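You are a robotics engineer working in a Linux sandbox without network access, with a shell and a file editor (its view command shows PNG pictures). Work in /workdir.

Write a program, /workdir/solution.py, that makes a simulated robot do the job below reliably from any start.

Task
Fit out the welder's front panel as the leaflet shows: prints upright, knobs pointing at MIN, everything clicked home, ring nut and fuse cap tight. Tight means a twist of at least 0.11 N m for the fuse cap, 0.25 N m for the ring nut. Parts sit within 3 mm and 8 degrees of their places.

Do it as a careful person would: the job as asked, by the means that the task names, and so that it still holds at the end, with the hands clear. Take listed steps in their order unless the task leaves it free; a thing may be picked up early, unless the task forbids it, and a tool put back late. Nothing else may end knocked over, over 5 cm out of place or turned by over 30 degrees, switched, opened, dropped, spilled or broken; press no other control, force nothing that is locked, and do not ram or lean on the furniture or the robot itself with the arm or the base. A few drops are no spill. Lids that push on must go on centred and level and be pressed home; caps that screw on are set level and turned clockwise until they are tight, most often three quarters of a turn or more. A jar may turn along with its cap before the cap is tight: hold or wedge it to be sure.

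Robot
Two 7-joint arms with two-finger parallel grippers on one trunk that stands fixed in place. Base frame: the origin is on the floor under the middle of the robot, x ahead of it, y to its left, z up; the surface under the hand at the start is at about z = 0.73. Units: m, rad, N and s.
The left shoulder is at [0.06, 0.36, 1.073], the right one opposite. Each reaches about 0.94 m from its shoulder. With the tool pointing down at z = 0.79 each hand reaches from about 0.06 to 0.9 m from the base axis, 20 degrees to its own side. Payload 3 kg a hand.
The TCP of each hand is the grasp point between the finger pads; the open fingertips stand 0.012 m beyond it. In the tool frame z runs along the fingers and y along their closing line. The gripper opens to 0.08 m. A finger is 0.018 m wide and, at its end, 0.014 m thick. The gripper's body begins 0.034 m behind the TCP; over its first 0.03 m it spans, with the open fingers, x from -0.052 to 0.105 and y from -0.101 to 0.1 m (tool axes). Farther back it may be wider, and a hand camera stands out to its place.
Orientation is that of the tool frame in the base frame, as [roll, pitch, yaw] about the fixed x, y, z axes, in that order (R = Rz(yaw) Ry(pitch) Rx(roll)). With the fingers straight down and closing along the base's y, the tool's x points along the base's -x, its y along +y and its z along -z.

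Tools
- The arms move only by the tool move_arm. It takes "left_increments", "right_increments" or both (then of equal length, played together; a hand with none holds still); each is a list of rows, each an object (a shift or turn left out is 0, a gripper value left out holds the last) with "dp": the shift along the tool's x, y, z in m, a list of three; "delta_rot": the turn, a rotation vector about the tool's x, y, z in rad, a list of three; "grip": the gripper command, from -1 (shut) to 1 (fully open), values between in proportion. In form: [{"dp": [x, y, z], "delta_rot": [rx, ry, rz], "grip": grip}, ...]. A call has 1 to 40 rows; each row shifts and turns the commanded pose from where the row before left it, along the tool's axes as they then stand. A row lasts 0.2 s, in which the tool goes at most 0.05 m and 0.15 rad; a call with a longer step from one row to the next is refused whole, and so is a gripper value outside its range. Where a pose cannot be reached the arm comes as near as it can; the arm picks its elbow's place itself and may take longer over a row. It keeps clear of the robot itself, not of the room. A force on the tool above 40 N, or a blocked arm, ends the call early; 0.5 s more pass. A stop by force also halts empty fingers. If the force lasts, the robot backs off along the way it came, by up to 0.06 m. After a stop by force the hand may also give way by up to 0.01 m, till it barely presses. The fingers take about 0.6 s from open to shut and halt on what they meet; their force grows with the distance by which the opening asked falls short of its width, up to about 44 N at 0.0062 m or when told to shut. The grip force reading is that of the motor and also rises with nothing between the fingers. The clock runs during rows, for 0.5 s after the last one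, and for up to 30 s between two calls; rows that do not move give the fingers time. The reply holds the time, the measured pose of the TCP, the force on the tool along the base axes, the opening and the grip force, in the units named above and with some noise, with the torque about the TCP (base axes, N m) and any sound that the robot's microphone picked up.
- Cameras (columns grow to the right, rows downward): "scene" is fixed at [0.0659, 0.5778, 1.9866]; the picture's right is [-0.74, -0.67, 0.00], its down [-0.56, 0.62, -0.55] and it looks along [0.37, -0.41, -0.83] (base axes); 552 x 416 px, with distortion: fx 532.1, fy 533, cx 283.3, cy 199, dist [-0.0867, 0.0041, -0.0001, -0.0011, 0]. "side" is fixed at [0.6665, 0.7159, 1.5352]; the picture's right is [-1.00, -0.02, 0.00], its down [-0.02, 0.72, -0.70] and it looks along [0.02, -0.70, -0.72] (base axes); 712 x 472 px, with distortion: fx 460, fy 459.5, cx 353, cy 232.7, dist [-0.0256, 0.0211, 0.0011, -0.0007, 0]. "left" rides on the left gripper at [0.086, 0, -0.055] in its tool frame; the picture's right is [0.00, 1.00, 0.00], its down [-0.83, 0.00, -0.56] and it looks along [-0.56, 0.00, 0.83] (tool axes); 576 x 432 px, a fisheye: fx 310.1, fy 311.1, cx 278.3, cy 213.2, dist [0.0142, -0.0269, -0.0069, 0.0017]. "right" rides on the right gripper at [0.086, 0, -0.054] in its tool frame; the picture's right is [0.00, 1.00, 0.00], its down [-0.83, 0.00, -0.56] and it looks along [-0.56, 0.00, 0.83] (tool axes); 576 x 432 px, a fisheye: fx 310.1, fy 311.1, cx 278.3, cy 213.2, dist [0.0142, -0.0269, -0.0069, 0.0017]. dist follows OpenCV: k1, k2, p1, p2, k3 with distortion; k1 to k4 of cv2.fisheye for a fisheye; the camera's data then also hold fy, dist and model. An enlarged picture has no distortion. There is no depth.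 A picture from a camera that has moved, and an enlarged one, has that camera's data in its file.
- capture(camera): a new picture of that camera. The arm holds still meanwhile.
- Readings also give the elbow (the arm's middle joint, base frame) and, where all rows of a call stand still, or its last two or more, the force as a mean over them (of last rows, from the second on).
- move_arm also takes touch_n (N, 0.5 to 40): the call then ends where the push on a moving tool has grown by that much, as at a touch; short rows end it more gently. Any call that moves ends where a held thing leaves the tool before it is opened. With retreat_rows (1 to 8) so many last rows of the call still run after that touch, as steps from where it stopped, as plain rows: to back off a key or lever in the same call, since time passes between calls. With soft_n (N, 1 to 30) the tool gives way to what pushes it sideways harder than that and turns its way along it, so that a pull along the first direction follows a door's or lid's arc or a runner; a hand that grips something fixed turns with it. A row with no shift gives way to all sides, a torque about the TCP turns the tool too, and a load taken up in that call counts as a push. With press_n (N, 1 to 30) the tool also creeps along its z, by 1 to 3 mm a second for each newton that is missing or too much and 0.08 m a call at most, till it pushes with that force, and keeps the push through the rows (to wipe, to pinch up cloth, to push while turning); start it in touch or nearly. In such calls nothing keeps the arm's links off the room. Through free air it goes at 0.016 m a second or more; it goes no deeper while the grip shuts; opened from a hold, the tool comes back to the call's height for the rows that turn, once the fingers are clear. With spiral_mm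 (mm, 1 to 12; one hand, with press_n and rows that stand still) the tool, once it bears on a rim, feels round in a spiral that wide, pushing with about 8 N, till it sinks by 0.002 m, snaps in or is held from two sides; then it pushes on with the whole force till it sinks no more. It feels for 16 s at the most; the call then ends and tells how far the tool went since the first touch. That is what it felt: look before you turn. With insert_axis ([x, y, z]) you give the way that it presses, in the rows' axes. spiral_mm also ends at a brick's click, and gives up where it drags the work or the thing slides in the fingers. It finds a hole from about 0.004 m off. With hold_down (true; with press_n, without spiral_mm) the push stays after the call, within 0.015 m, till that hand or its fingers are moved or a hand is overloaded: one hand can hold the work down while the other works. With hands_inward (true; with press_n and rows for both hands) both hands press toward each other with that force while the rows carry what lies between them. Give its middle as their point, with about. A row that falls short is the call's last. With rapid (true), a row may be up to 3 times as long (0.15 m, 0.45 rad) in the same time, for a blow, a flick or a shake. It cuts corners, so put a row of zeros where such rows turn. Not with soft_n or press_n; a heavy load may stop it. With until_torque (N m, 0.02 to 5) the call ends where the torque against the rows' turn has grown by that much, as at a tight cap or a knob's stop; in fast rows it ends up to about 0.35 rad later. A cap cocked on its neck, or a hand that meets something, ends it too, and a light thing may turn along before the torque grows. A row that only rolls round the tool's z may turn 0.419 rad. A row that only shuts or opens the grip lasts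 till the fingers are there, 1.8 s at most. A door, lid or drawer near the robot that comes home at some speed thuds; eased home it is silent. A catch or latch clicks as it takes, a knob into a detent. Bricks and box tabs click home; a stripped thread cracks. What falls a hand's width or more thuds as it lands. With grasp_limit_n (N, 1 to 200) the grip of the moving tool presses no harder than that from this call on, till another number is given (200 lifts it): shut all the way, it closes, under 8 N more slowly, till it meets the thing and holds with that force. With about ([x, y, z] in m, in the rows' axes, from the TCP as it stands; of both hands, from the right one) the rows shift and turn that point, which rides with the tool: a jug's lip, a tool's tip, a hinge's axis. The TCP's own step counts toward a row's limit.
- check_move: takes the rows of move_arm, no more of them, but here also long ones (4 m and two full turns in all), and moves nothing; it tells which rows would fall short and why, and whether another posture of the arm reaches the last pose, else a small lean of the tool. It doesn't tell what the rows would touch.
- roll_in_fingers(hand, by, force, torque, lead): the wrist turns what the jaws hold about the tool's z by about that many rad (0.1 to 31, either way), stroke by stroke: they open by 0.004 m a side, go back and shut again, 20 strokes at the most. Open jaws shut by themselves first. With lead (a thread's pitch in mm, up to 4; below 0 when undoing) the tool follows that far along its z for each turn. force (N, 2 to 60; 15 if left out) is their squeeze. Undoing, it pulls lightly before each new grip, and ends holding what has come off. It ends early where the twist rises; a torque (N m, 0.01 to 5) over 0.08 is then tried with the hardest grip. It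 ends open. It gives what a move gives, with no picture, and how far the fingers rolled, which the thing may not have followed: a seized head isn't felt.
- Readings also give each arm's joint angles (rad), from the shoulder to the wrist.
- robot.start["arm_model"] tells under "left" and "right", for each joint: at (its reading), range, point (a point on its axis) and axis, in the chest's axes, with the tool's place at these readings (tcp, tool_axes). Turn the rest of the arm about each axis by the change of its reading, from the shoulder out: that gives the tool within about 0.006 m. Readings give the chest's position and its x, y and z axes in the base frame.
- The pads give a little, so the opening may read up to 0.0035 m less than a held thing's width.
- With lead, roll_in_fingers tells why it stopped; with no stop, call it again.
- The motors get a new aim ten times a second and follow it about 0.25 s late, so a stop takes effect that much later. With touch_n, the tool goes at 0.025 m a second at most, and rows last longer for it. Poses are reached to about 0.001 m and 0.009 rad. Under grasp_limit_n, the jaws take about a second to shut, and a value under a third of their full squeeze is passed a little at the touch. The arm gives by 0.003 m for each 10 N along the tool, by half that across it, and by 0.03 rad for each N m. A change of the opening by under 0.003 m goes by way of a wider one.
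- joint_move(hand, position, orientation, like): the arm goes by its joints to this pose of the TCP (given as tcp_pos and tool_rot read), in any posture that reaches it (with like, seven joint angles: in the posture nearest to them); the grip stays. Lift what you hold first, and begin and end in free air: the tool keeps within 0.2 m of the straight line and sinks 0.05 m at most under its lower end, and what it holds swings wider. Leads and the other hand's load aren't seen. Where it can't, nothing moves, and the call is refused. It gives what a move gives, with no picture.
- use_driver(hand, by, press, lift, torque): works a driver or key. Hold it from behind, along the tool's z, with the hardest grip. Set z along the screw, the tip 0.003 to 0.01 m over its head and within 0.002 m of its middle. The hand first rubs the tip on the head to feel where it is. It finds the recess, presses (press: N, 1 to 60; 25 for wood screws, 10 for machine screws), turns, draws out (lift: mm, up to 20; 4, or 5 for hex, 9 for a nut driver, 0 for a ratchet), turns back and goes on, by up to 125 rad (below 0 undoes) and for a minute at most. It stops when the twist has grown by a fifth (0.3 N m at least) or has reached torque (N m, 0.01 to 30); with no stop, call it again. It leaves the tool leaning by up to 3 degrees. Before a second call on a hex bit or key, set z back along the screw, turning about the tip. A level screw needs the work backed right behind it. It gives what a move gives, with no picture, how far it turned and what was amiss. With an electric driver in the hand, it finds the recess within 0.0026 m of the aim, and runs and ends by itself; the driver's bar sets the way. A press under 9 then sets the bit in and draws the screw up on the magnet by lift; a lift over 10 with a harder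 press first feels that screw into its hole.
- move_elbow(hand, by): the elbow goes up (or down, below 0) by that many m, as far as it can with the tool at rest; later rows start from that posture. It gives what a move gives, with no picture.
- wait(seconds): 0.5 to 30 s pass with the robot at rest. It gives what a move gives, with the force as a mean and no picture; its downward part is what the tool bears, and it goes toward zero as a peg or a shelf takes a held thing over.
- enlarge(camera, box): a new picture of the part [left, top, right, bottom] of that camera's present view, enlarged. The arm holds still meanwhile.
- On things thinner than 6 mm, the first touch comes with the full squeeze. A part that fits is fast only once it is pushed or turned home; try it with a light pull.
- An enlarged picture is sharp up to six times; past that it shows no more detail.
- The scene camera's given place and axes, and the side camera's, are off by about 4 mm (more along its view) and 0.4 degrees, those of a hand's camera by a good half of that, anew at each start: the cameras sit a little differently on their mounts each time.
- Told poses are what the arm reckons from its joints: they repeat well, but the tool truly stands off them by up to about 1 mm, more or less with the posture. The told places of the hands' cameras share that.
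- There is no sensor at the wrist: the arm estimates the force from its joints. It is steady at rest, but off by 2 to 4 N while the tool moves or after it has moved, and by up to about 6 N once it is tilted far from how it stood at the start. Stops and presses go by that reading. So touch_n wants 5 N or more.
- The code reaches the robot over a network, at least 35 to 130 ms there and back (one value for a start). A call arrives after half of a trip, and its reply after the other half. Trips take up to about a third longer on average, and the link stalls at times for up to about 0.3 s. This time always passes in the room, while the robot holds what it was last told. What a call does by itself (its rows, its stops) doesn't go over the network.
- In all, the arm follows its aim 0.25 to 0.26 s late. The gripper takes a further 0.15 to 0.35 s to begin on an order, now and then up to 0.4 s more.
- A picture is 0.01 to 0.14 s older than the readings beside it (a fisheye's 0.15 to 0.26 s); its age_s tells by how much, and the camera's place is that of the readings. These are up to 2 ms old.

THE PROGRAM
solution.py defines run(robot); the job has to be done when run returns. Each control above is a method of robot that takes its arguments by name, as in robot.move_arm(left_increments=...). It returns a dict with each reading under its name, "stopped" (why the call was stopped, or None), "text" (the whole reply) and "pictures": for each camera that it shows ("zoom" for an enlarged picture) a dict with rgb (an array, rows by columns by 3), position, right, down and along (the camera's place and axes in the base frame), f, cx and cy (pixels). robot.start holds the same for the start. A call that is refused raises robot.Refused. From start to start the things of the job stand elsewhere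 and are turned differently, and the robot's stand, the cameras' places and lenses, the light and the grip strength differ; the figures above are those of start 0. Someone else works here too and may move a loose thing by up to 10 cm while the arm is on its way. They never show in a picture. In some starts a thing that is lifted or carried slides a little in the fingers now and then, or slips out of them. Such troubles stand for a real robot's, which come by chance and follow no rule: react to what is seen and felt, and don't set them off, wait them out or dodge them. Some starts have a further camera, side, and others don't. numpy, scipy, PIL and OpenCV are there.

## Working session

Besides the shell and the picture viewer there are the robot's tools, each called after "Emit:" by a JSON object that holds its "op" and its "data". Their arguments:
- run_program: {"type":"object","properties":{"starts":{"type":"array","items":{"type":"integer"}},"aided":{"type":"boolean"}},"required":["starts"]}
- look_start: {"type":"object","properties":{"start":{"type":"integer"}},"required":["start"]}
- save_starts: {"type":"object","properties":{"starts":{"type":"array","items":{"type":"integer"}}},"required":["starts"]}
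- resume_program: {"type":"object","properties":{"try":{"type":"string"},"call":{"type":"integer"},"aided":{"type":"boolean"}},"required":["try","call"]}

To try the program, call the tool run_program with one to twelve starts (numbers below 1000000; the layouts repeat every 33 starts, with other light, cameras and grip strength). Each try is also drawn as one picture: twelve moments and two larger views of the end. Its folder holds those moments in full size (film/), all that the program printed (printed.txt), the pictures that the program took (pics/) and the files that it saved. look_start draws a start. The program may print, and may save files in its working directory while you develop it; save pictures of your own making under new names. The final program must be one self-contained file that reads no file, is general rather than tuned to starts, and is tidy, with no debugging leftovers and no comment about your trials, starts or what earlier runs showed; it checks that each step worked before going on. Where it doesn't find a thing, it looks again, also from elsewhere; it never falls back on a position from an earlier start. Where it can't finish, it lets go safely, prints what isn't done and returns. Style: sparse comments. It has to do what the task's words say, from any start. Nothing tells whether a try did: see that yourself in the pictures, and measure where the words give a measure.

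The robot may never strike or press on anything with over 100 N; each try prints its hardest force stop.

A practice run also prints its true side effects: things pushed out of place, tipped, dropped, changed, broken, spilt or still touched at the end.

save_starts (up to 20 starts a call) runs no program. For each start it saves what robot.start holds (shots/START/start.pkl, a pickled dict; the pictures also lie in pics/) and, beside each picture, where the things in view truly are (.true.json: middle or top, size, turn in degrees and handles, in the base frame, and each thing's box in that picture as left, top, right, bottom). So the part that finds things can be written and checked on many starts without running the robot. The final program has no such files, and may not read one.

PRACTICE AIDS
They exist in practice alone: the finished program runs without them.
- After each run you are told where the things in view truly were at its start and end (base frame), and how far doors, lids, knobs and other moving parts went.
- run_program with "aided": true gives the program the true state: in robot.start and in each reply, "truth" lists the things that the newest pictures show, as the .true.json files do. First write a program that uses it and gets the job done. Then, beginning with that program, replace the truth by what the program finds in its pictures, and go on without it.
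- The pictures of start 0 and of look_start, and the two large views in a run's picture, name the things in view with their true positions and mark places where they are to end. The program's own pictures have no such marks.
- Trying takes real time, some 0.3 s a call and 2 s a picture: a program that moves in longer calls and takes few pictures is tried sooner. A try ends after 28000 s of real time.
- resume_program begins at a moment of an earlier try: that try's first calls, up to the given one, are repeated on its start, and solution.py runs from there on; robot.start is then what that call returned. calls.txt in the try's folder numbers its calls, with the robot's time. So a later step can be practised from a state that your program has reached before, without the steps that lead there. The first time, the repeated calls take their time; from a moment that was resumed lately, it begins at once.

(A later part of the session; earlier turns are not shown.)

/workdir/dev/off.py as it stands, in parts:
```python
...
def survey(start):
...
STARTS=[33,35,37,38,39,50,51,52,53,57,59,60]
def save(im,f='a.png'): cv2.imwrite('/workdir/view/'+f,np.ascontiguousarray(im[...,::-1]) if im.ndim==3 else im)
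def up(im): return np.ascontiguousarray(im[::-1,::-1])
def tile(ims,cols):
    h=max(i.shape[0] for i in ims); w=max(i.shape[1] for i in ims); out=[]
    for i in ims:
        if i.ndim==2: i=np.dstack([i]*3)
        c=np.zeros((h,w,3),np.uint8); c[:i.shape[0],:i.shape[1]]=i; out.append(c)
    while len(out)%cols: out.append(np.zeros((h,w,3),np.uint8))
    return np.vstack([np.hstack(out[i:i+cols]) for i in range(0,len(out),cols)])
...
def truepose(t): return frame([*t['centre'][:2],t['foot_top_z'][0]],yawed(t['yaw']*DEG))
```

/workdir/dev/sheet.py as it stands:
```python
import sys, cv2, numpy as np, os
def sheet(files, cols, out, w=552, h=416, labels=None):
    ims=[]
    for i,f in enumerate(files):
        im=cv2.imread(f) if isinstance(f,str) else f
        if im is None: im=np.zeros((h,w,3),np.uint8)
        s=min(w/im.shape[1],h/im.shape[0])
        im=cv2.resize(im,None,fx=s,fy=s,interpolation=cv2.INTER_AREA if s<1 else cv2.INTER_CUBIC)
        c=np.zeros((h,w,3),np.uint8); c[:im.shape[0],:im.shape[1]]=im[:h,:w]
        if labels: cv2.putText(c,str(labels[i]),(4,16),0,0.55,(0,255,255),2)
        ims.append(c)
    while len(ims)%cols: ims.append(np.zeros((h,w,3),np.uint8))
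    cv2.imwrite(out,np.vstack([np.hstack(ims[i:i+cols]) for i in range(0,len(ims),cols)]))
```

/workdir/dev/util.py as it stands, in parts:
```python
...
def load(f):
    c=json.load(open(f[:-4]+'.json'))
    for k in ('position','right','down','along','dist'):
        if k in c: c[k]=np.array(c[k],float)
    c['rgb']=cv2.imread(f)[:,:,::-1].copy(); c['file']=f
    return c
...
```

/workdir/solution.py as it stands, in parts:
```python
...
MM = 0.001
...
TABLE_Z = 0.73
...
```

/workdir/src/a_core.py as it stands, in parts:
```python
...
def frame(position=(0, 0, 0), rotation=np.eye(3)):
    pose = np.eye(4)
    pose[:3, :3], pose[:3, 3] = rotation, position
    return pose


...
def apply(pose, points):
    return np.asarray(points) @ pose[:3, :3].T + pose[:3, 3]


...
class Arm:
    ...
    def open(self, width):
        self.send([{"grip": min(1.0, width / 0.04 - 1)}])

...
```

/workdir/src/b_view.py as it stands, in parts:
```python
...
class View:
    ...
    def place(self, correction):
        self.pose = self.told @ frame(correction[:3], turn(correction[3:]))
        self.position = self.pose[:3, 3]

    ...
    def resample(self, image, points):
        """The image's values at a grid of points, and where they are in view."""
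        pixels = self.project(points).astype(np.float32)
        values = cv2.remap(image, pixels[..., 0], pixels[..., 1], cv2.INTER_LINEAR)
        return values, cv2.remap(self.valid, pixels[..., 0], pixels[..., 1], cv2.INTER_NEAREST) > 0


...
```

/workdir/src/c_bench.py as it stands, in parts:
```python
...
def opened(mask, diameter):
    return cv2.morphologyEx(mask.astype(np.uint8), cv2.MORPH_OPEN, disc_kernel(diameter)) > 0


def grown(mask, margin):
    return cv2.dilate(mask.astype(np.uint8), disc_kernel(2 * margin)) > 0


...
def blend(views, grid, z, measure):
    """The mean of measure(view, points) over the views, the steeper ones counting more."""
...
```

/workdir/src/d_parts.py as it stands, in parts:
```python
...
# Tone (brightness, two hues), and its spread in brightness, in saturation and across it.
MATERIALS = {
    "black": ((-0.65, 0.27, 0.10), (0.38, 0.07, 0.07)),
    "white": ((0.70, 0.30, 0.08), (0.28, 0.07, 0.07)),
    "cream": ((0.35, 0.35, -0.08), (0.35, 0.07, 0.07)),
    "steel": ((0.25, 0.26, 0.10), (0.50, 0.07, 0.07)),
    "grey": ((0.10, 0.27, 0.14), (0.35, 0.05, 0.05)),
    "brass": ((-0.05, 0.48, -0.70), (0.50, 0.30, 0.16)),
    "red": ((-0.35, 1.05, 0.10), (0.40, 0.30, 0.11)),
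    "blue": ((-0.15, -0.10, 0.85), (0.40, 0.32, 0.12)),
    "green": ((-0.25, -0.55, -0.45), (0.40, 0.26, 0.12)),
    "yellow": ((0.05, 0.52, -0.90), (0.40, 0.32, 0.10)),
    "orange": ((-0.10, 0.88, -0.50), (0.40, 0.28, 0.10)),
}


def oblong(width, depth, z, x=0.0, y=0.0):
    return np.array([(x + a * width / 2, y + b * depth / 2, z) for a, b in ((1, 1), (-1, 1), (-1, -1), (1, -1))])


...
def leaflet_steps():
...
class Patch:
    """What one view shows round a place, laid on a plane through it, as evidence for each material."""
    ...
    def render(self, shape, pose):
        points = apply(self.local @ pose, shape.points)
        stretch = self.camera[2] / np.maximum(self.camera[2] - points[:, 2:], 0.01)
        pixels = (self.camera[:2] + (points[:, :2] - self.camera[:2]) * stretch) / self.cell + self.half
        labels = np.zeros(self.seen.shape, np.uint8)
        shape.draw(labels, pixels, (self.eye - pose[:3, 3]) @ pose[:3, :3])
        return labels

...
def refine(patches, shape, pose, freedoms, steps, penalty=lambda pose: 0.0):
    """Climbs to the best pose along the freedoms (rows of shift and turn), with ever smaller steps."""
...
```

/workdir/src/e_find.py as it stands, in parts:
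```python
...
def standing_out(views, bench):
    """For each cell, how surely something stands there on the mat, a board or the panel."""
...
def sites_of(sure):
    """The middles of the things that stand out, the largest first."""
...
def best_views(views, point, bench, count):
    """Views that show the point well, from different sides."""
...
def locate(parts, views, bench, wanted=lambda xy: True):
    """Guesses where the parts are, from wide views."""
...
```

```bash
cd /workdir; cat src/e_find.py; cat dev/off.py; cat /tmp/t.py; tail -60 solution.py
```

```text
# ---------------------------------------------------------------- finding the parts

def standing_out(views, bench):
    """For each cell, how surely something stands there on the mat, a board or the panel."""
    rim = grown(bench.jig, 3 * MM) & (grown(~bench.panel, 8 * MM))
    cells = np.argwhere(~grown(bench.foreign, 6 * MM) & ~grown(bench.floor > 1.5, 30 * MM) & ~rim)
    where = tuple(cells.T)
    on_panel = bench.panel[where].astype(int)
    sure = np.zeros(BENCH.shape, np.float32)
    levels = np.array([9, 17, 25]) * MM
    total, weights = np.zeros((3, len(cells))), np.full((3, len(cells)), 0.05)
    for view in views:
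        mat = likeness(view.tones, MAT, 0.12)
        board = likeness(view.tones, BOARD, 0.06) * (view.tones[..., 0] > -0.3)
        panel = np.maximum(likeness(view.tones, PANEL_FACE, 0.2), likeness(view.tones, (0, *NEUTRAL), 0.2))
        odd = 1 - np.minimum(2 * np.dstack([np.maximum(mat, board), panel]), 1)
        for i, level in enumerate(levels):
            points = BENCH.at(cells, level)
            points[:, 2] += bench.floor[where]
            rays = view.position - points
            steep = rays[:, 2] / np.linalg.norm(rays, axis=1)
            near = np.flatnonzero(steep > 0.65)
            columns, rows = np.round(view.project(points[near])).astype(int).T
            inside = (columns >= 0) & (columns < odd.shape[1]) & (rows >= 0) & (rows < odd.shape[0])
            near, rows, columns = near[inside], rows[inside], columns[inside]
            weight = steep[near] ** 4 * view.valid[rows, columns] * bench.in_sight(points[near], view.position)
            total[i, near] += weight * odd[rows, columns, on_panel[near]]
            weights[i, near] += weight
    sure[where] = (total / weights).max(0)
    return sure


def sites_of(sure):
    """The middles of the things that stand out, the largest first."""
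    solid_cells = ndimage.binary_fill_holes(sure > 0.5)
    depth = cv2.GaussianBlur(cv2.distanceTransform(np.uint8(solid_cells), cv2.DIST_L2, 5), (0, 0), 1)
    peaks = np.argwhere((depth == cv2.dilate(depth, disc_kernel(18 * MM))) & (depth > 0.55))
    sites = []
    for cell in sorted(peaks, key=lambda c: -depth[tuple(c)]):
        if all(np.linalg.norm(cell - other) > 1.2 * depth[tuple(other)] + 4 for other in sites):
            sites.append(cell)
    return [BENCH.at(cell, 0)[:2] for cell in sites[:70]]


def best_views(views, point, bench, count):
    """Views that show the point well, from different sides."""
    ring = point + disc(0.03, 0, 8)
    worth = {}
    for view in views:
        ray = view.position - point
        shown = (view.resample(view.valid, ring[None])[1][0] & bench.in_sight(ring, view.position)).mean()
        if shown > 0.3:
            worth[view] = shown * ray[2] ** 2 / np.linalg.norm(ray) ** 4
    chosen = []
    while worth and len(chosen) < count:
        chosen.append(max(worth, key=worth.get))
        del worth[chosen[-1]]
    return chosen


class Guess:
    def __init__(self, part, shape, pose, patches):
        self.part, self.shape, self.pose = part, shape, pose
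        self.score, self.agreement = total_score(patches, shape, pose), agreement(patches, shape, pose)
        self.middle = apply(pose, shape.middle)

    def overlaps(self, other):
        return np.linalg.norm((self.middle - other.middle)[:2]) < 0.42 * (self.shape.radius + other.shape.radius)


def shows_colour(patches, shape):
    """Whether there is any of the shape's most telling material near the patches' middle."""
    material = next(m for m in reversed(MATERIALS) if m in shape.materials)
    half, span = patches[0].half, round(0.03 / patches[0].cell)
    middle = slice(half - span, half + span)
    return max(np.maximum(p.evidence(material)[middle, middle], 0).sum() for p in patches) > 12


def upright_guesses(part, patches, xy, bench, fine=(1.5 * MM,)):
    guesses = []
    around = bench.height(xy + disc(0.02, 0, 8)[:, :2])
    for floor in (TABLE_Z, BOARD_Z, PANEL_Z):
        if np.abs(around - floor).min() > 8 * MM:
            continue
        for shape in {part.shape, part.head} if floor == BOARD_Z else [part.shape]:
            pose = best_spin(patches, shape, search(patches, shape, xy, floor, False)[0])
            pose = refine(patches, shape, pose, freedoms_of(shape, pose, True), fine)
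            guesses.append(Guess(part, shape, pose, patches))
    return guesses


def lying_guesses(part, patches, xy, bench, tries=1, fine=(2 * MM,)):
    shape, floor = part.shape, float(np.median(bench.height(xy + disc(0.012, 0, 7)[:, :2])))
    starts = []
    for pose in search(patches, shape, xy, floor, True):
        if len(starts) < tries and all(pose[:3, 2] @ other[:3, 2] < 0.85 for other in starts):
            starts.append(pose)
    return [free_guess(part, patches, pose, bench, fine) for pose in starts]


def free_guess(part, patches, pose, bench, fine):
    shape = part.shape

    def sunk(trial):
        return 3 * (max(TABLE_Z - apply(trial, shape.hull)[:, 2].min(), 0) / MM) ** 2

    for step in fine:
        pose = best_spin(patches, shape, pose)
        pose = refine(patches, shape, pose, freedoms_of(shape, pose, False), [step], sunk)
    return Guess(part, shape, pose, patches)


def share_out(guesses):
    """Each part's best guess, no two in one place."""
    chosen = {}
    for guess in sorted(guesses, key=lambda g: -g.score * max(g.agreement, 0.01)):
        if guess.part not in chosen and guess.agreement > 0.12 and not any(map(guess.overlaps, chosen.values())):
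            chosen[guess.part] = guess
    return chosen


def locate(parts, views, bench, wanted=lambda xy: True):
    """Guesses where the parts are, from wide views."""
    sites = []
    for xy in filter(wanted, sites_of(standing_out(views, bench))):
        point = np.r_[xy, bench.height(xy) + 14 * MM]
        patches = [Patch(view, frame(point), 0.055, 1.25 * MM, bench) for view in best_views(views, point, bench, 4)]
        if patches:
            sites.append((xy, patches))
    guesses = [guess for part in parts for xy, patches in sites if shows_colour(patches, part.shape)
               for guess in upright_guesses(part, patches, xy, bench)]
    chosen = share_out(guesses)
    sure = [guess for guess in chosen.values() if guess.agreement > 0.55]
    for part in set(parts) - {guess.part for guess in sure}:
        for xy, patches in sites:
            taken = any(np.linalg.norm(g.middle[:2] - xy) < 12 * MM and g.shape.materials[0] != "black" for g in sure)
            if not taken and (shows_colour(patches, part.shape) or part.shape.parts[0][0] == "black"):
                guesses += lying_guesses(part, patches, xy, bench)
    DEBUG['sites'] = sites; DEBUG['guesses'] = guesses
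    return share_out(guesses)
import sys,glob,json,pickle,os
import numpy as np,cv2
sys.path.insert(0,'/workdir/dev')
from sheet import sheet
for f in sorted(glob.glob('/workdir/src/*.py')): exec(compile(open(f).read(),f,'exec'))
np.set_printoptions(precision=3,suppress=True,linewidth=170)
def loadpic(f):
    c=json.load(open(f[:-4]+'.json')); c['rgb']=cv2.imread(f)[:,:,::-1].copy(); return c
def files(run): return sorted(glob.glob(f'/workdir/runs/{run}/pics/*.png'),key=lambda f:int(f.split('/')[-1].split('_')[0]))
MOUNT=frame([0.086,0,-0.0545],np.array([[0,1,0],[-0.8277,0,-0.5612],[-0.5612,0,0.8277]]).T)
class Fake:
    def __init__(s,name): s.name=name; s.correction=np.zeros(6); s.opening=.08; s.mat_hues=[]
def survey(start):
    run=f'011_start{start}'; log=pickle.load(open(f'/workdir/runs/{run}/log.pkl','rb'))
    fs=[f for f in files(run) if not f.split('/')[-1].startswith('000')]
    V=[];truth={}; arms={h:Fake(h) for h in HANDS}
    for f,r in zip(fs,log):
        h=f.split('_')[-1][:-4]; a=arms[h]
        p=loadpic(f); a.pose=camera_frame(p)@inverse(MOUNT)
        V.append(View(p,a)); truth.update({t['name']:t for t in r['truth']})
    return V,truth
STARTS=[33,35,37,38,39,50,51,52,53,57,59,60]
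def save(im,f='a.png'): cv2.imwrite('/workdir/view/'+f,np.ascontiguousarray(im[...,::-1]) if im.ndim==3 else im)
def up(im): return np.ascontiguousarray(im[::-1,::-1])
def tile(ims,cols):
    h=max(i.shape[0] for i in ims); w=max(i.shape[1] for i in ims); out=[]
    for i in ims:
        if i.ndim==2: i=np.dstack([i]*3)
        c=np.zeros((h,w,3),np.uint8); c[:i.shape[0],:i.shape[1]]=i; out.append(c)
    while len(out)%cols: out.append(np.zeros((h,w,3),np.uint8))
    return np.vstack([np.hstack(out[i:i+cols]) for i in range(0,len(out),cols)])
HE0={'right':np.array([1.65,-3.15,-0.39,-1.61,1.36,-2.65])/1000,'left':np.array([1.12,-0.52,-5.34,-2.14,-1.06,0.71])/1000}
def mkview(f,h,opening=.08,he=None,hues=None):
    a=Fake(h); p=loadpic(f); a.pose=camera_frame(p)@inverse(MOUNT); a.opening=opening
    if he is not None: a.correction=he
    if hues is not None: a.mat_hues=list(hues)
    return View(p,a)
def overlay(v,shape,pose,size=300,rad=None,g=.7):
    c=apply(pose,shape.middle); d=v.position-c; d/=np.linalg.norm(d); x=np.cross(v.pose[:3,1],d); x/=np.linalg.norm(x)
    plane=frame(c,np.column_stack([x,np.cross(d,x),d])); rad=rad or shape.radius*1.35
    p=Patch(v,plane,rad,rad*2/size); off=(np.indices(p.seen.shape)[::-1]-p.half)*p.cell
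    im,ok=v.resample(v.rgb,apply(plane,np.dstack([*off,0*off[0]]))); im=(255*(im/255.)**g).astype(np.uint8); im[~ok,0]=np.minimum(im[~ok,0].astype(int)+40,255)
    L=p.render(shape,pose); e=(L!=np.roll(L,1,0))|(L!=np.roll(L,1,1)); im[e]=(255,0,255); return im[:size,:size][:,::-1].copy()
def label(im,t,y=14): im=np.ascontiguousarray(im); cv2.putText(im,t,(3,y),0,.45,(255,255,0),1,cv2.LINE_AA); return im
PARTS={p.name:p for p in leaflet_steps()}; PARTS['panel fuse']=PARTS['fuse']
def truepose(t): return frame([*t['centre'][:2],t['foot_top_z'][0]],yawed(t['yaw']*DEG))
exec(open('/workdir/dev/off.py').read())
import time
D=pickle.load(open('/tmp/bench.pkl','rb')); parts=leaflet_steps()
for s in [int(a) for a in sys.argv[1:]] or STARTS:
    V,T=survey(s); P,B,C=D[s]; T['fuse']=T.get('panel fuse')
    for v in V: v.place(C[v.arm.name])
    t0=time.time(); G=locate(parts,V,B); o=[]
    for p in parts:
        t=T[p.name]; g=G.get(p); n=p.name[:2]+p.name.split()[-1][0]
        if g is None: o.append(n+' MISSING'); continue
        e=np.linalg.norm((apply(g.pose,p.shape.middle)-t['centre'])[:2])*1000; tl=tilt_of(g.pose)/DEG
        o.append(f"{n}{g.agreement:.2f}".replace('0.','.')+(f" E{e:.0f}" if e>4.5 else '')+(f" T{tl:.0f}/{t['tilt']}" if tl>1 or t['tilt'] else ''))
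    print(s,len(DEBUG['sites']),f'{time.time()-t0:.0f}s',' '.join(o),flush=True)
            for share in np.arange(1, count + 1) / count:
                x, y, yaw = start + share * change
                path.append(frame(a[:3, 3] + share * shift, turn([x, y, 0]) @ yawed(yaw) @ DOWN))
        return path

    @staticmethod
    def rows(path):
        steps = [inverse(a) @ b for a, b in zip(path, path[1:])]
        return [{"dp": s[:3, 3].tolist(), "delta_rot": turn_of(s[:3, :3]).tolist()} for s in steps]

    def send(self, rows, **options):
        self.reply = self.robot.move_arm(**{self.name + "_increments": rows}, **options)
        return self.reply

    def move(self, *poses, step=0.04, **options):
        """Goes through the poses; returns whether the last one was reached."""
        rows = self.rows(self.path([self.pose, *poses], step))
        for first in range(0, len(rows), 40):
            if self.send(rows[first:first + 40], **options)["stopped"]:
                return False
        return self.near(poses[-1], 8 * MM, 0.06)

    def near(self, pose, distance, angle):
        off = inverse(self.pose) @ pose
        return np.linalg.norm(off[:3, 3]) < distance and np.linalg.norm(turn_of(off[:3, :3])) < angle

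    def settle(self, pose):
        for _ in range(3):
            if self.near(pose, 0.3 * MM, 0.005):
                break
            self.move(pose)
        return self.near(pose, 1.5 * MM, 0.02)

    def open(self, width):
        self.send([{"grip": min(1.0, width / 0.04 - 1)}])

    def looking(self, position, heading, slant):
        """The tool pose that puts the camera there, slanted from the vertical toward the heading."""
        rotation = yawed(heading) @ turn([0, CAMERA_PITCH - slant, 0]) @ DOWN
        return frame(np.asarray(position) - rotation @ self.mount[:3, 3], rotation)


def camera_frame(picture):
    axes = np.column_stack([picture["right"], picture["down"], picture["along"]])
    left, _, right = np.linalg.svd(axes)
    return frame(picture["position"], left @ right)
def run(robot):
    arms={h:Arm(robot,h) for h in HANDS}
    def park(a): a.move(frame([0.30,SIDE[a.name]*0.50,1.05],DOWN))
    for a in arms.values(): a.move(raised(a.pose,max(0,1.02-a.pose[2,3]))); park(a)
    log=[]
    for a in arms.values():
        for i,y in enumerate((0.53,0.32,0.11)):
            for x,sl in ((0.43,14),(0.56,24),(0.68,34))[::1 if i%2==0 else -1]:
                p=a.looking([x,SIDE[a.name]*y,1.06],0,sl*DEG)
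                if not a.move(p): print('short',a.name,x,y,np.round(a.pose[:3,3]-p[:3,3],3))
                r=robot.capture(camera=a.name)
                log.append({k:v for k,v in r.items() if k not in('pictures','text')})
        park(a)
    import pickle; pickle.dump(log,open('log.pkl','wb'))
```

View /workdir/start0/pics/000_side.png

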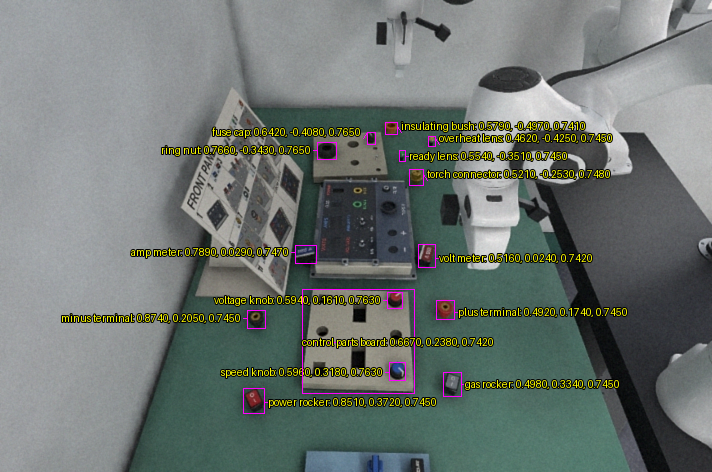

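View /workdir/start0/pics/000_scene.png

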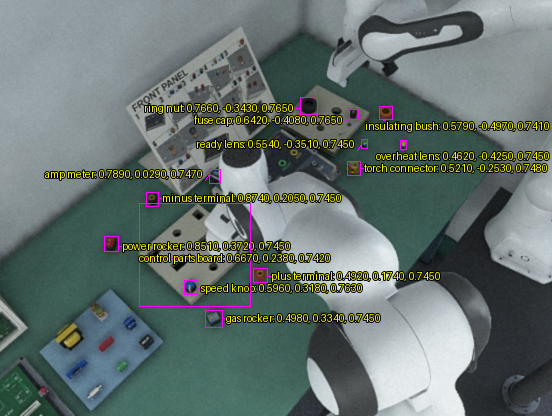

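```bash
cd /workdir; ls runs/011_start33/pics | head -50; ls shots | head -50; ls shots/0 shots/0/pics; python3 -c "
import json
d=json.load(open('shots/0/pics/000_side.true.json'))
print(type(d)); 
for t in (d if isinstance(d,list) else d.get('things',d)): print(t)
" | cut -c1-260
```

```text
000_left.json
000_left.png
000_right.json
000_right.png
000_scene.json
000_scene.png
000_side.json
000_side.png
008_left.json
008_left.png
010_left.json
010_left.png
012_left.json
012_left.png
015_left.json
015_left.png
017_left.json
017_left.png
019_left.json
019_left.png
022_left.json
022_left.png
024_left.json
024_left.png
026_left.json
026_left.png
030_right.json
030_right.png
032_right.json
032_right.png
035_right.json
035_right.png
037_right.json
037_right.png
039_right.json
039_right.png
042_right.json
042_right.png
044_right.json
044_right.png
046_right.json
046_right.png
048_right.json
048_right.png
0
1
10
11
12
13
14
15
16
17
18
19
2
20
21
22
23
24
25
26
27
28
29
3
30
31
32
33
34
35
36
37
38
39
4
5
6
7
8
9
shots/0:
pics
start.pkl

shots/0/pics:
000_left.json
000_left.png
000_left.true.json
000_right.json
000_right.png
000_right.true.json
000_scene.json
000_scene.png
000_scene.true.json
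000_side.json
000_side.png
000_side.true.json
<class 'dict'>
{'name': 'insulating bush', 'centre': [0.579, -0.497, 0.741], 'size': [0.039, 0.039, 0.022], 'yaw': 100.0, 'tilt': 0, 'foot_top_z': [0.73, 0.752], 'box': [385, 122, 397, 134]}
{'name': 'torch connector', 'centre': [0.521, -0.253, 0.748], 'size': [0.036, 0.036, 0.036], 'yaw': 121.0, 'tilt': 0, 'foot_top_z': [0.73, 0.766], 'box': [409, 169, 423, 185]}
{'name': 'panel fuse', 'centre': [0.625, -0.324, 0.75], 'size': [0.006, 0.006, 0.032], 'yaw': -85.0, 'tilt': 0, 'foot_top_z': [0.734, 0.766]}
{'name': 'volt meter', 'centre': [0.516, 0.024, 0.742], 'size': [0.049, 0.03, 0.024], 'yaw': 73.0, 'tilt': 0, 'foot_top_z': [0.73, 0.754], 'box': [418, 244, 435, 267]}
{'name': 'amp meter', 'centre': [0.789, 0.029, 0.747], 'size': [0.049, 0.03, 0.024], 'yaw': -177.0, 'tilt': 16, 'foot_top_z': [0.729, 0.766], 'box': [295, 245, 316, 263]}
{'name': 'gas rocker', 'centre': [0.498, 0.334, 0.745], 'size': [0.025, 0.032, 0.03], 'yaw': -20.0, 'tilt': 0, 'foot_top_z': [0.73, 0.759], 'box': [443, 372, 461, 396]}
{'name': 'power rocker', 'centre': [0.851, 0.372, 0.745], 'size': [0.025, 0.032, 0.03], 'yaw': 32.0, 'tilt': 0, 'foot_top_z': [0.73, 0.759], 'box': [243, 388, 264, 413]}
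{'name': 'voltage knob', 'centre': [0.594, 0.161, 0.763], 'size': [0.029, 0.029, 0.019], 'yaw': -1.0, 'tilt': 0, 'foot_top_z': [0.754, 0.773], 'box': [387, 292, 402, 308]}
{'name': 'speed knob', 'centre': [0.596, 0.318, 0.763], 'size': [0.029, 0.029, 0.019], 'yaw': -91.0, 'tilt': 0, 'foot_top_z': [0.754, 0.773], 'box': [389, 362, 405, 380]}
{'name': 'ready lens', 'centre': [0.554, -0.351, 0.745], 'size': [0.017, 0.017, 0.03], 'yaw': -150.0, 'tilt': 0, 'foot_top_z': [0.73, 0.76], 'box': [399, 150, 405, 161]}
{'name': 'overheat lens', 'centre': [0.462, -0.425, 0.745], 'size': [0.017, 0.017, 0.03], 'yaw': -9.0, 'tilt': 0, 'foot_top_z': [0.73, 0.76], 'box': [428, 136, 435, 146]}
{'name': 'minus terminal', 'centre': [0.874, 0.205, 0.745], 'size': [0.032, 0.032, 0.03], 'yaw': 99.0, 'tilt': 0, 'foot_top_z': [0.73, 0.76], 'box': [247, 310, 265, 328]}
{'name': 'plus terminal', 'centre': [0.492, 0.174, 0.745], 'size': [0.032, 0.032, 0.03], 'yaw': 43.0, 'tilt': 0, 'foot_top_z': [0.73, 0.76], 'box': [436, 300, 454, 319]}
{'name': 'ring nut', 'centre': [0.766, -0.343, 0.765], 'size': [0.052, 0.052, 0.022], 'yaw': -85.0, 'tilt': 0, 'foot_top_z': [0.754, 0.776], 'box': [317, 142, 336, 159]}
{'name': 'fuse cap', 'centre': [0.642, -0.408, 0.765], 'size': [0.023, 0.023, 0.023], 'yaw': -69.0, 'tilt': 0, 'foot_top_z': [0.754, 0.777], 'box': [367, 132, 375, 144]}
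{'name': 'control parts board', 'centre': [0.667, 0.238, 0.742], 'size': [0.21, 0.2, 0.024], 'yaw': -91.0, 'tilt': 0, 'foot_top_z': [0.73, 0.754], 'box': [302, 289, 414, 393]}
```

```bash
cd /workdir; export OMP_NUM_THREADS=1 OPENBLAS_NUM_THREADS=1; sed -i 's/^import numpy as np,cv2$/import numpy as np,cv2\ncv2.setNumThreads(1)/' dev/off.py; cat > /tmp/learn.py <<'EOF'
exec(open('/workdir/dev/off.py').read())
D=pickle.load(open('/tmp/bench.pkl','rb')); parts=leaflet_steps(); S={}
for s in STARTS:
    V,T=survey(s); P,B,C=D[s]; T['fuse']=T.get('panel fuse')
    for v in V: v.place(C[v.arm.name])
    for p in parts:
        t=T[p.name]
        if t is None or t['tilt'] or p.name=='fuse' or (t['foot_top_z'][0]>.731 and t['foot_top_z'][0]<.753): continue
        pose=truepose(t); c=apply(pose,p.shape.middle)
        pat=[Patch(v,frame(c),.045,.7*MM,B) for v in best_views(V,c,B,4)]
        if not pat: continue
        pose=refine(pat,p.shape,pose,np.eye(6)[:2],[1*MM])
        for q in pat:
            L=q.render(p.shape,pose)
            for i,m in enumerate(p.shape.materials):
                k=cv2.erode(np.uint8(L==i+1),np.ones((3,3),np.uint8))&q.seen
                if k.any(): S.setdefault((m,p.name),[]).append(np.c_[q.tones[k>0],np.full(k.sum(),s)])
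S={k:np.vstack(v) for k,v in S.items()}; pickle.dump(S,open('/tmp/mats.pkl','wb'))
for k in sorted(S):
    x=S[k][:,:3]; print(k,len(x),'med',np.median(x,0).round(2),'p10',np.percentile(x,10,0).round(2),'p90',np.percentile(x,90,0).round(2))
EOF
time python3 /tmp/learn.py
```

```text
('black', 'amp meter') 41585 med [-0.88  0.15  0.08] p10 [-1.26  0.05  0.03] p90 [-0.37  0.24  0.24]
('black', 'fuse cap') 49162 med [-0.59  0.3   0.08] p10 [-0.85  0.27  0.02] p90 [-0.24  0.32  0.13]
('black', 'gas rocker') 26919 med [-0.8   0.18  0.08] p10 [-1.19  0.05  0.03] p90 [-0.43  0.26  0.13]
('black', 'minus terminal') 71748 med [-0.67  0.23  0.06] p10 [-1.04  0.04 -0.07] p90 [-0.39  0.37  0.11]
('black', 'overheat lens') 3204 med [-0.83 -0.    0.02] p10 [-1.28 -0.08 -0.01] p90 [-0.4   0.05  0.05]
('black', 'power rocker') 40716 med [-0.87  0.2   0.08] p10 [-1.25  0.05  0.03] p90 [-0.5   0.64  0.13]
('black', 'ready lens') 4075 med [-0.79 -0.01  0.02] p10 [-1.3  -0.08 -0.  ] p90 [-0.39  0.04  0.04]
('black', 'ring nut') 187368 med [-0.59  0.3   0.11] p10 [-0.78  0.27  0.04] p90 [-0.43  0.32  0.14]
('black', 'speed knob') 26148 med [-0.84  0.3   0.09] p10 [-1.15  0.22  0.04] p90 [-0.42  0.33  0.26]
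('black', 'torch connector') 4902 med [-0.37  0.44 -0.35] p10 [-0.71  0.34 -0.53] p90 [ 0.02  0.47 -0.  ]
('black', 'volt meter') 35617 med [-0.88  0.19  0.08] p10 [-1.21  0.06  0.03] p90 [-0.35  0.43  0.12]
('black', 'voltage knob') 16847 med [-0.83  0.32  0.07] p10 [-1.14  0.29  0.03] p90 [-0.46  0.49  0.11]
('blue', 'amp meter') 45737 med [-0.22  0.01  0.62] p10 [-0.37 -0.11  0.42] p90 [0.02 0.16 0.73]
('blue', 'speed knob') 23841 med [-0.06 -0.18  0.69] p10 [-0.19 -0.27  0.55] p90 [0.06 0.   0.74]
('brass', 'minus terminal') 11218 med [-0.06  0.46 -0.44] p10 [-0.32  0.43 -0.52] p90 [ 0.11  0.48 -0.31]
('brass', 'plus terminal') 11208 med [-0.04  0.58 -0.46] p10 [-0.25  0.51 -0.54] p90 [ 0.16  0.79 -0.32]
('brass', 'torch connector') 93805 med [-0.21  0.47 -0.58] p10 [-0.63  0.3  -0.9 ] p90 [ 0.15  0.54 -0.34]
('green', 'ready lens') 15940 med [-0.18 -0.55 -0.47] p10 [-0.36 -0.71 -0.56] p90 [ 0.   -0.19 -0.22]
('grey', 'gas rocker') 35001 med [0.22 0.27 0.14] p10 [0.01 0.25 0.12] p90 [0.33 0.28 0.15]
('ink', 'fuse cap') 642 med [0.18 0.3  0.09] p10 [-0.4   0.28  0.08] p90 [0.43 0.31 0.11]
('ink', 'gas rocker') 12 med [0.43 0.28 0.11] p10 [0.3  0.27 0.11] p90 [0.49 0.29 0.14]
('ink', 'power rocker') 36 med [0.18 0.9  0.1 ] p10 [-0.06  0.76  0.09] p90 [0.4  1.22 0.12]
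('orange', 'insulating bush') 58237 med [-0.02  0.84 -0.49] p10 [-0.34  0.72 -0.57] p90 [ 0.12  0.87 -0.35]
('red', 'plus terminal') 69100 med [-0.24  1.19  0.09] p10 [-0.54  0.79 -0.04] p90 [-0.05  1.37  0.14]
('red', 'power rocker') 42802 med [-0.21  1.28  0.13] p10 [-0.41  0.93  0.09] p90 [0.03 1.47 0.16]
('red', 'volt meter') 42285 med [-0.34  1.05  0.14] p10 [-0.49  0.73  0.1 ] p90 [-0.06  1.27  0.17]
('red', 'voltage knob') 14916 med [-0.19  1.37  0.14] p10 [-0.29  1.07  0.11] p90 [-0.01  1.5   0.17]
('steel', 'overheat lens') 3413 med [-0.04  0.16  0.01] p10 [-0.35  0.02 -0.07] p90 [0.32 0.3  0.04]
('steel', 'ready lens') 4377 med [-0.03  0.08  0.02] p10 [-0.38 -0.03 -0.05] p90 [0.39 0.17 0.05]
('white', 'amp meter') 13247 med [0.55 0.3  0.09] p10 [0.29 0.26 0.07] p90 [0.74 0.31 0.2 ]
('white', 'speed knob') 1106 med [0.52 0.25 0.23] p10 [0.28 0.18 0.07] p90 [0.67 0.31 0.34]
('white', 'volt meter') 12092 med [0.57 0.33 0.07] p10 [0.29 0.3  0.06] p90 [0.71 0.45 0.08]
('white', 'voltage knob') 745 med [0.47 0.5  0.08] p10 [0.11 0.31 0.06] p90 [0.62 0.66 0.09]
('yellow', 'overheat lens') 13280 med [ 0.14  0.52 -0.87] p10 [-0.04  0.4  -1.14] p90 [ 0.32  0.55 -0.33]
real	0m22.382s
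user	0m21.540s
sys	0m0.466s
```

```bash
cd /workdir; export OMP_NUM_THREADS=1 OPENBLAS_NUM_THREADS=1; python3 - <<'EOF'
s=open('src/d_parts.py').read()
a=s.index('MATERIALS = {'); b=s.index('def oblong')
s=s[:a]+'''MATERIALS = {
    "black": ((-0.72, 0.24, 0.09), (0.36, 0.10, 0.05)),
    "white": ((0.60, 0.31, 0.09), (0.28, 0.06, 0.06)),
    "cream": ((0.35, 0.35, -0.08), (0.35, 0.07, 0.07)),
    "steel": ((0.15, 0.22, 0.07), (0.48, 0.10, 0.06)),
    "grey": ((0.15, 0.27, 0.14), (0.26, 0.04, 0.04)),
    "brass": ((-0.15, 0.48, -0.58), (0.40, 0.26, 0.10)),
    "red": ((-0.27, 1.17, 0.12), (0.28, 0.30, 0.08)),
    "blue": ((-0.15, -0.06, 0.67), (0.26, 0.20, 0.10)),
    "green": ((-0.20, -0.52, -0.45), (0.26, 0.22, 0.08)),
    "yellow": ((0.12, 0.52, -0.88), (0.25, 0.30, 0.08)),
    "orange": ((-0.08, 0.83, -0.48), (0.30, 0.15, 0.08)),
}


'''+s[b:]
open('src/d_parts.py','w').write(s)
EOF
cat > /tmp/t2.py <<'EOF'
exec(open('/workdir/dev/off.py').read())
D=pickle.load(open('/tmp/bench.pkl','rb')); ims=[]
for s in (50,37):
    V,T=survey(s); P,B,C=D[s]
    for v in V: v.place(C[v.arm.name])
    sure=standing_out(V,B)
    rgb=np.dstack([blend(V,BENCH,TABLE_Z+.02,lambda v,p:v.resample(v.rgb[...,c].astype(np.float32),p)) for c in range(3)])
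    rgb=(255*(rgb/255)**.7).astype(np.uint8)
    m=np.dstack([sure*255,sure*255,np.maximum(sure*255,np.minimum((B.floor-TABLE_Z)*2000,120))]).astype(np.uint8)
    ims+= [up(rgb[60:430,60:760]),up(m[60:430,60:760])]
save(tile(ims,2))
EOF
rm -f view/a.png; time python3 /tmp/t2.py
```

```text
real	0m14.574s
user	0m13.855s
sys	0m0.700s
```

View /workdir/view/a.png

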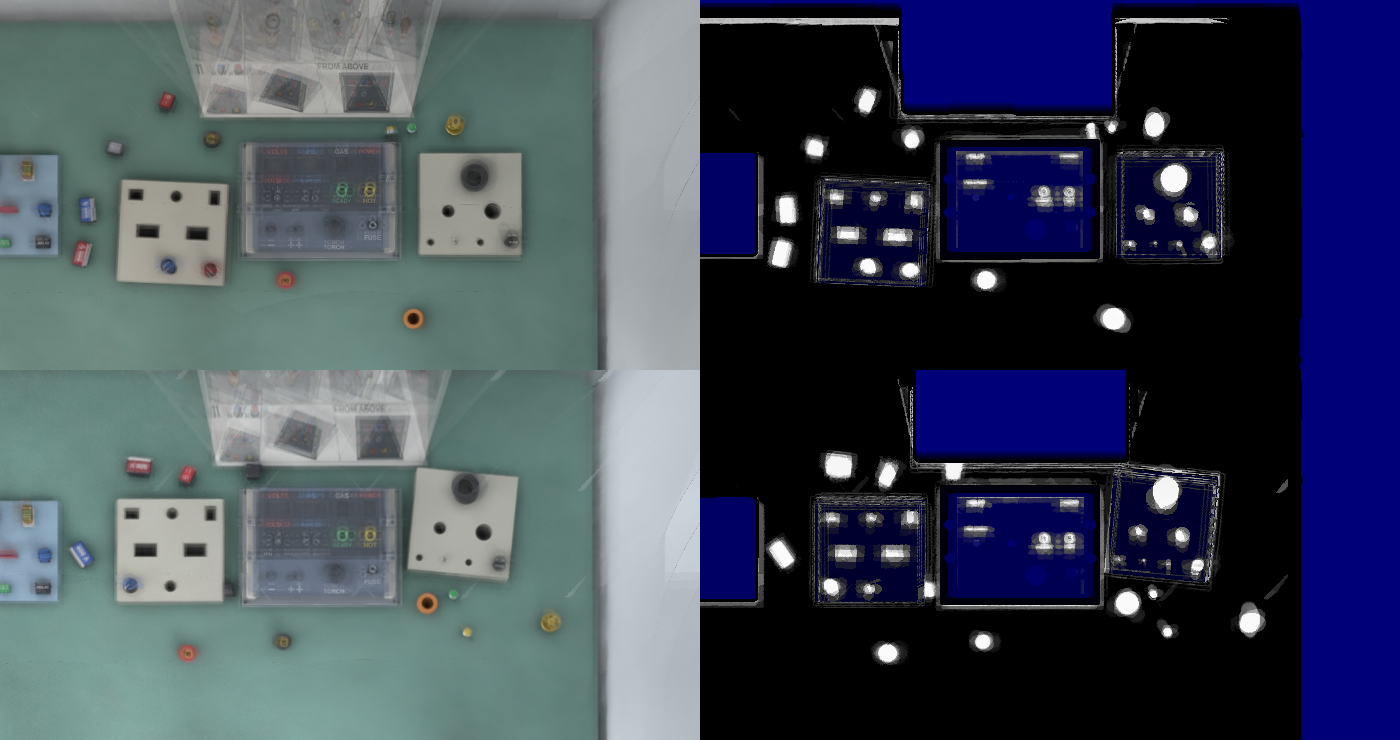

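```bash
cd /workdir; export OMP_NUM_THREADS=1 OPENBLAS_NUM_THREADS=1; python3 - <<'EOF'
s=open('src/e_find.py').read()
s=s.replace('''    solid_cells = ndimage.binary_fill_holes(sure > 0.5)
''','''    solid_cells = opened(ndimage.binary_fill_holes(sure > 0.62), 6 * MM)
''').replace("(depth > 0.55))","(depth > 1.0))").replace("sites[:70]","sites[:45]")
s=s.replace('''def standing_out(views, bench):''','''def standing_out(views, bench, region):''')
s=s.replace('''cells = np.argwhere(~grown(bench.foreign, 6 * MM) & ~grown(bench.floor > 1.5, 30 * MM) & ~rim)''','''cells = np.argwhere(region & ~grown(bench.foreign, 6 * MM) & ~grown(bench.floor > 1.5, 44 * MM) & ~rim)''')
s=s.replace('''def locate(parts, views, bench, wanted=lambda xy: True):''','''def locate(parts, views, bench, region):''')
s=s.replace('''for xy in filter(wanted, sites_of(standing_out(views, bench))):''','''for xy in sites_of(standing_out(views, bench, region)):''')
open('src/e_find.py','w').write(s)
s=open('/tmp/t.py').read()
s=s.replace("locate(parts,V,B)","locate(parts,V,B,~B.panel)").replace("parts=leaflet_steps()","parts=[p for p in leaflet_steps() if p.name!='fuse']")
open('/tmp/t.py','w').write(s)
EOF
time timeout 560 python3 /tmp/t.py 33 35 37 38 39 50 51 52
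```

```text
33 36 94s vom.83 amm.88 E375 T173/16 gar.93 por.80 rel.53 E553 T124/0 ovl.52 E743 T109/0 inb.97 toc.86 rin.18 E1038 fuc.67 plt.82 mit.61 vok.67 spk.76
35 45 48s vom.84 amm.78 gar.84 por.65 rel.51 E561 T122/0 ovl.56 inb.97 toc.82 rin.83 fuc.75 plt.72 mit.62 vok.69 spk.74
37 45 89s vom.76 amm.67 gar.79 T75/82 por.73 rel.66 E106 T130/0 ovl.68 inb.96 toc.82 rin.82 fuc.66 E748 plt.78 mit.64 vok.81 T125/101 spk.78
38 35 98s vom.85 T79/81 amm.75 gar.82 por.64 rel.58 E500 T133/0 ovl.56 inb.94 toc.79 rin.76 fuc.81 plt.72 mit.57 vok.85 T137/99 spk.71
39 31 76s vom.66 T0/12 amm.75 gar.81 por.61 rel.93 E505 T86/0 ovl.51 T26/0 inb.92 toc.73 rin.85 fuc.68 plt.77 mit.58 vok.88 T157/154 spk.75
50 32 76s vom.71 amm.58 gar.77 por.73 rel.47 T24/0 ovl.56 T79/80 inb.92 toc.75 rin.85 fuc.79 plt.80 mit.61 E5 T25/0 vok.68 spk.78
real	9m20.038s
user	9m18.764s
sys	0m0.740s
```

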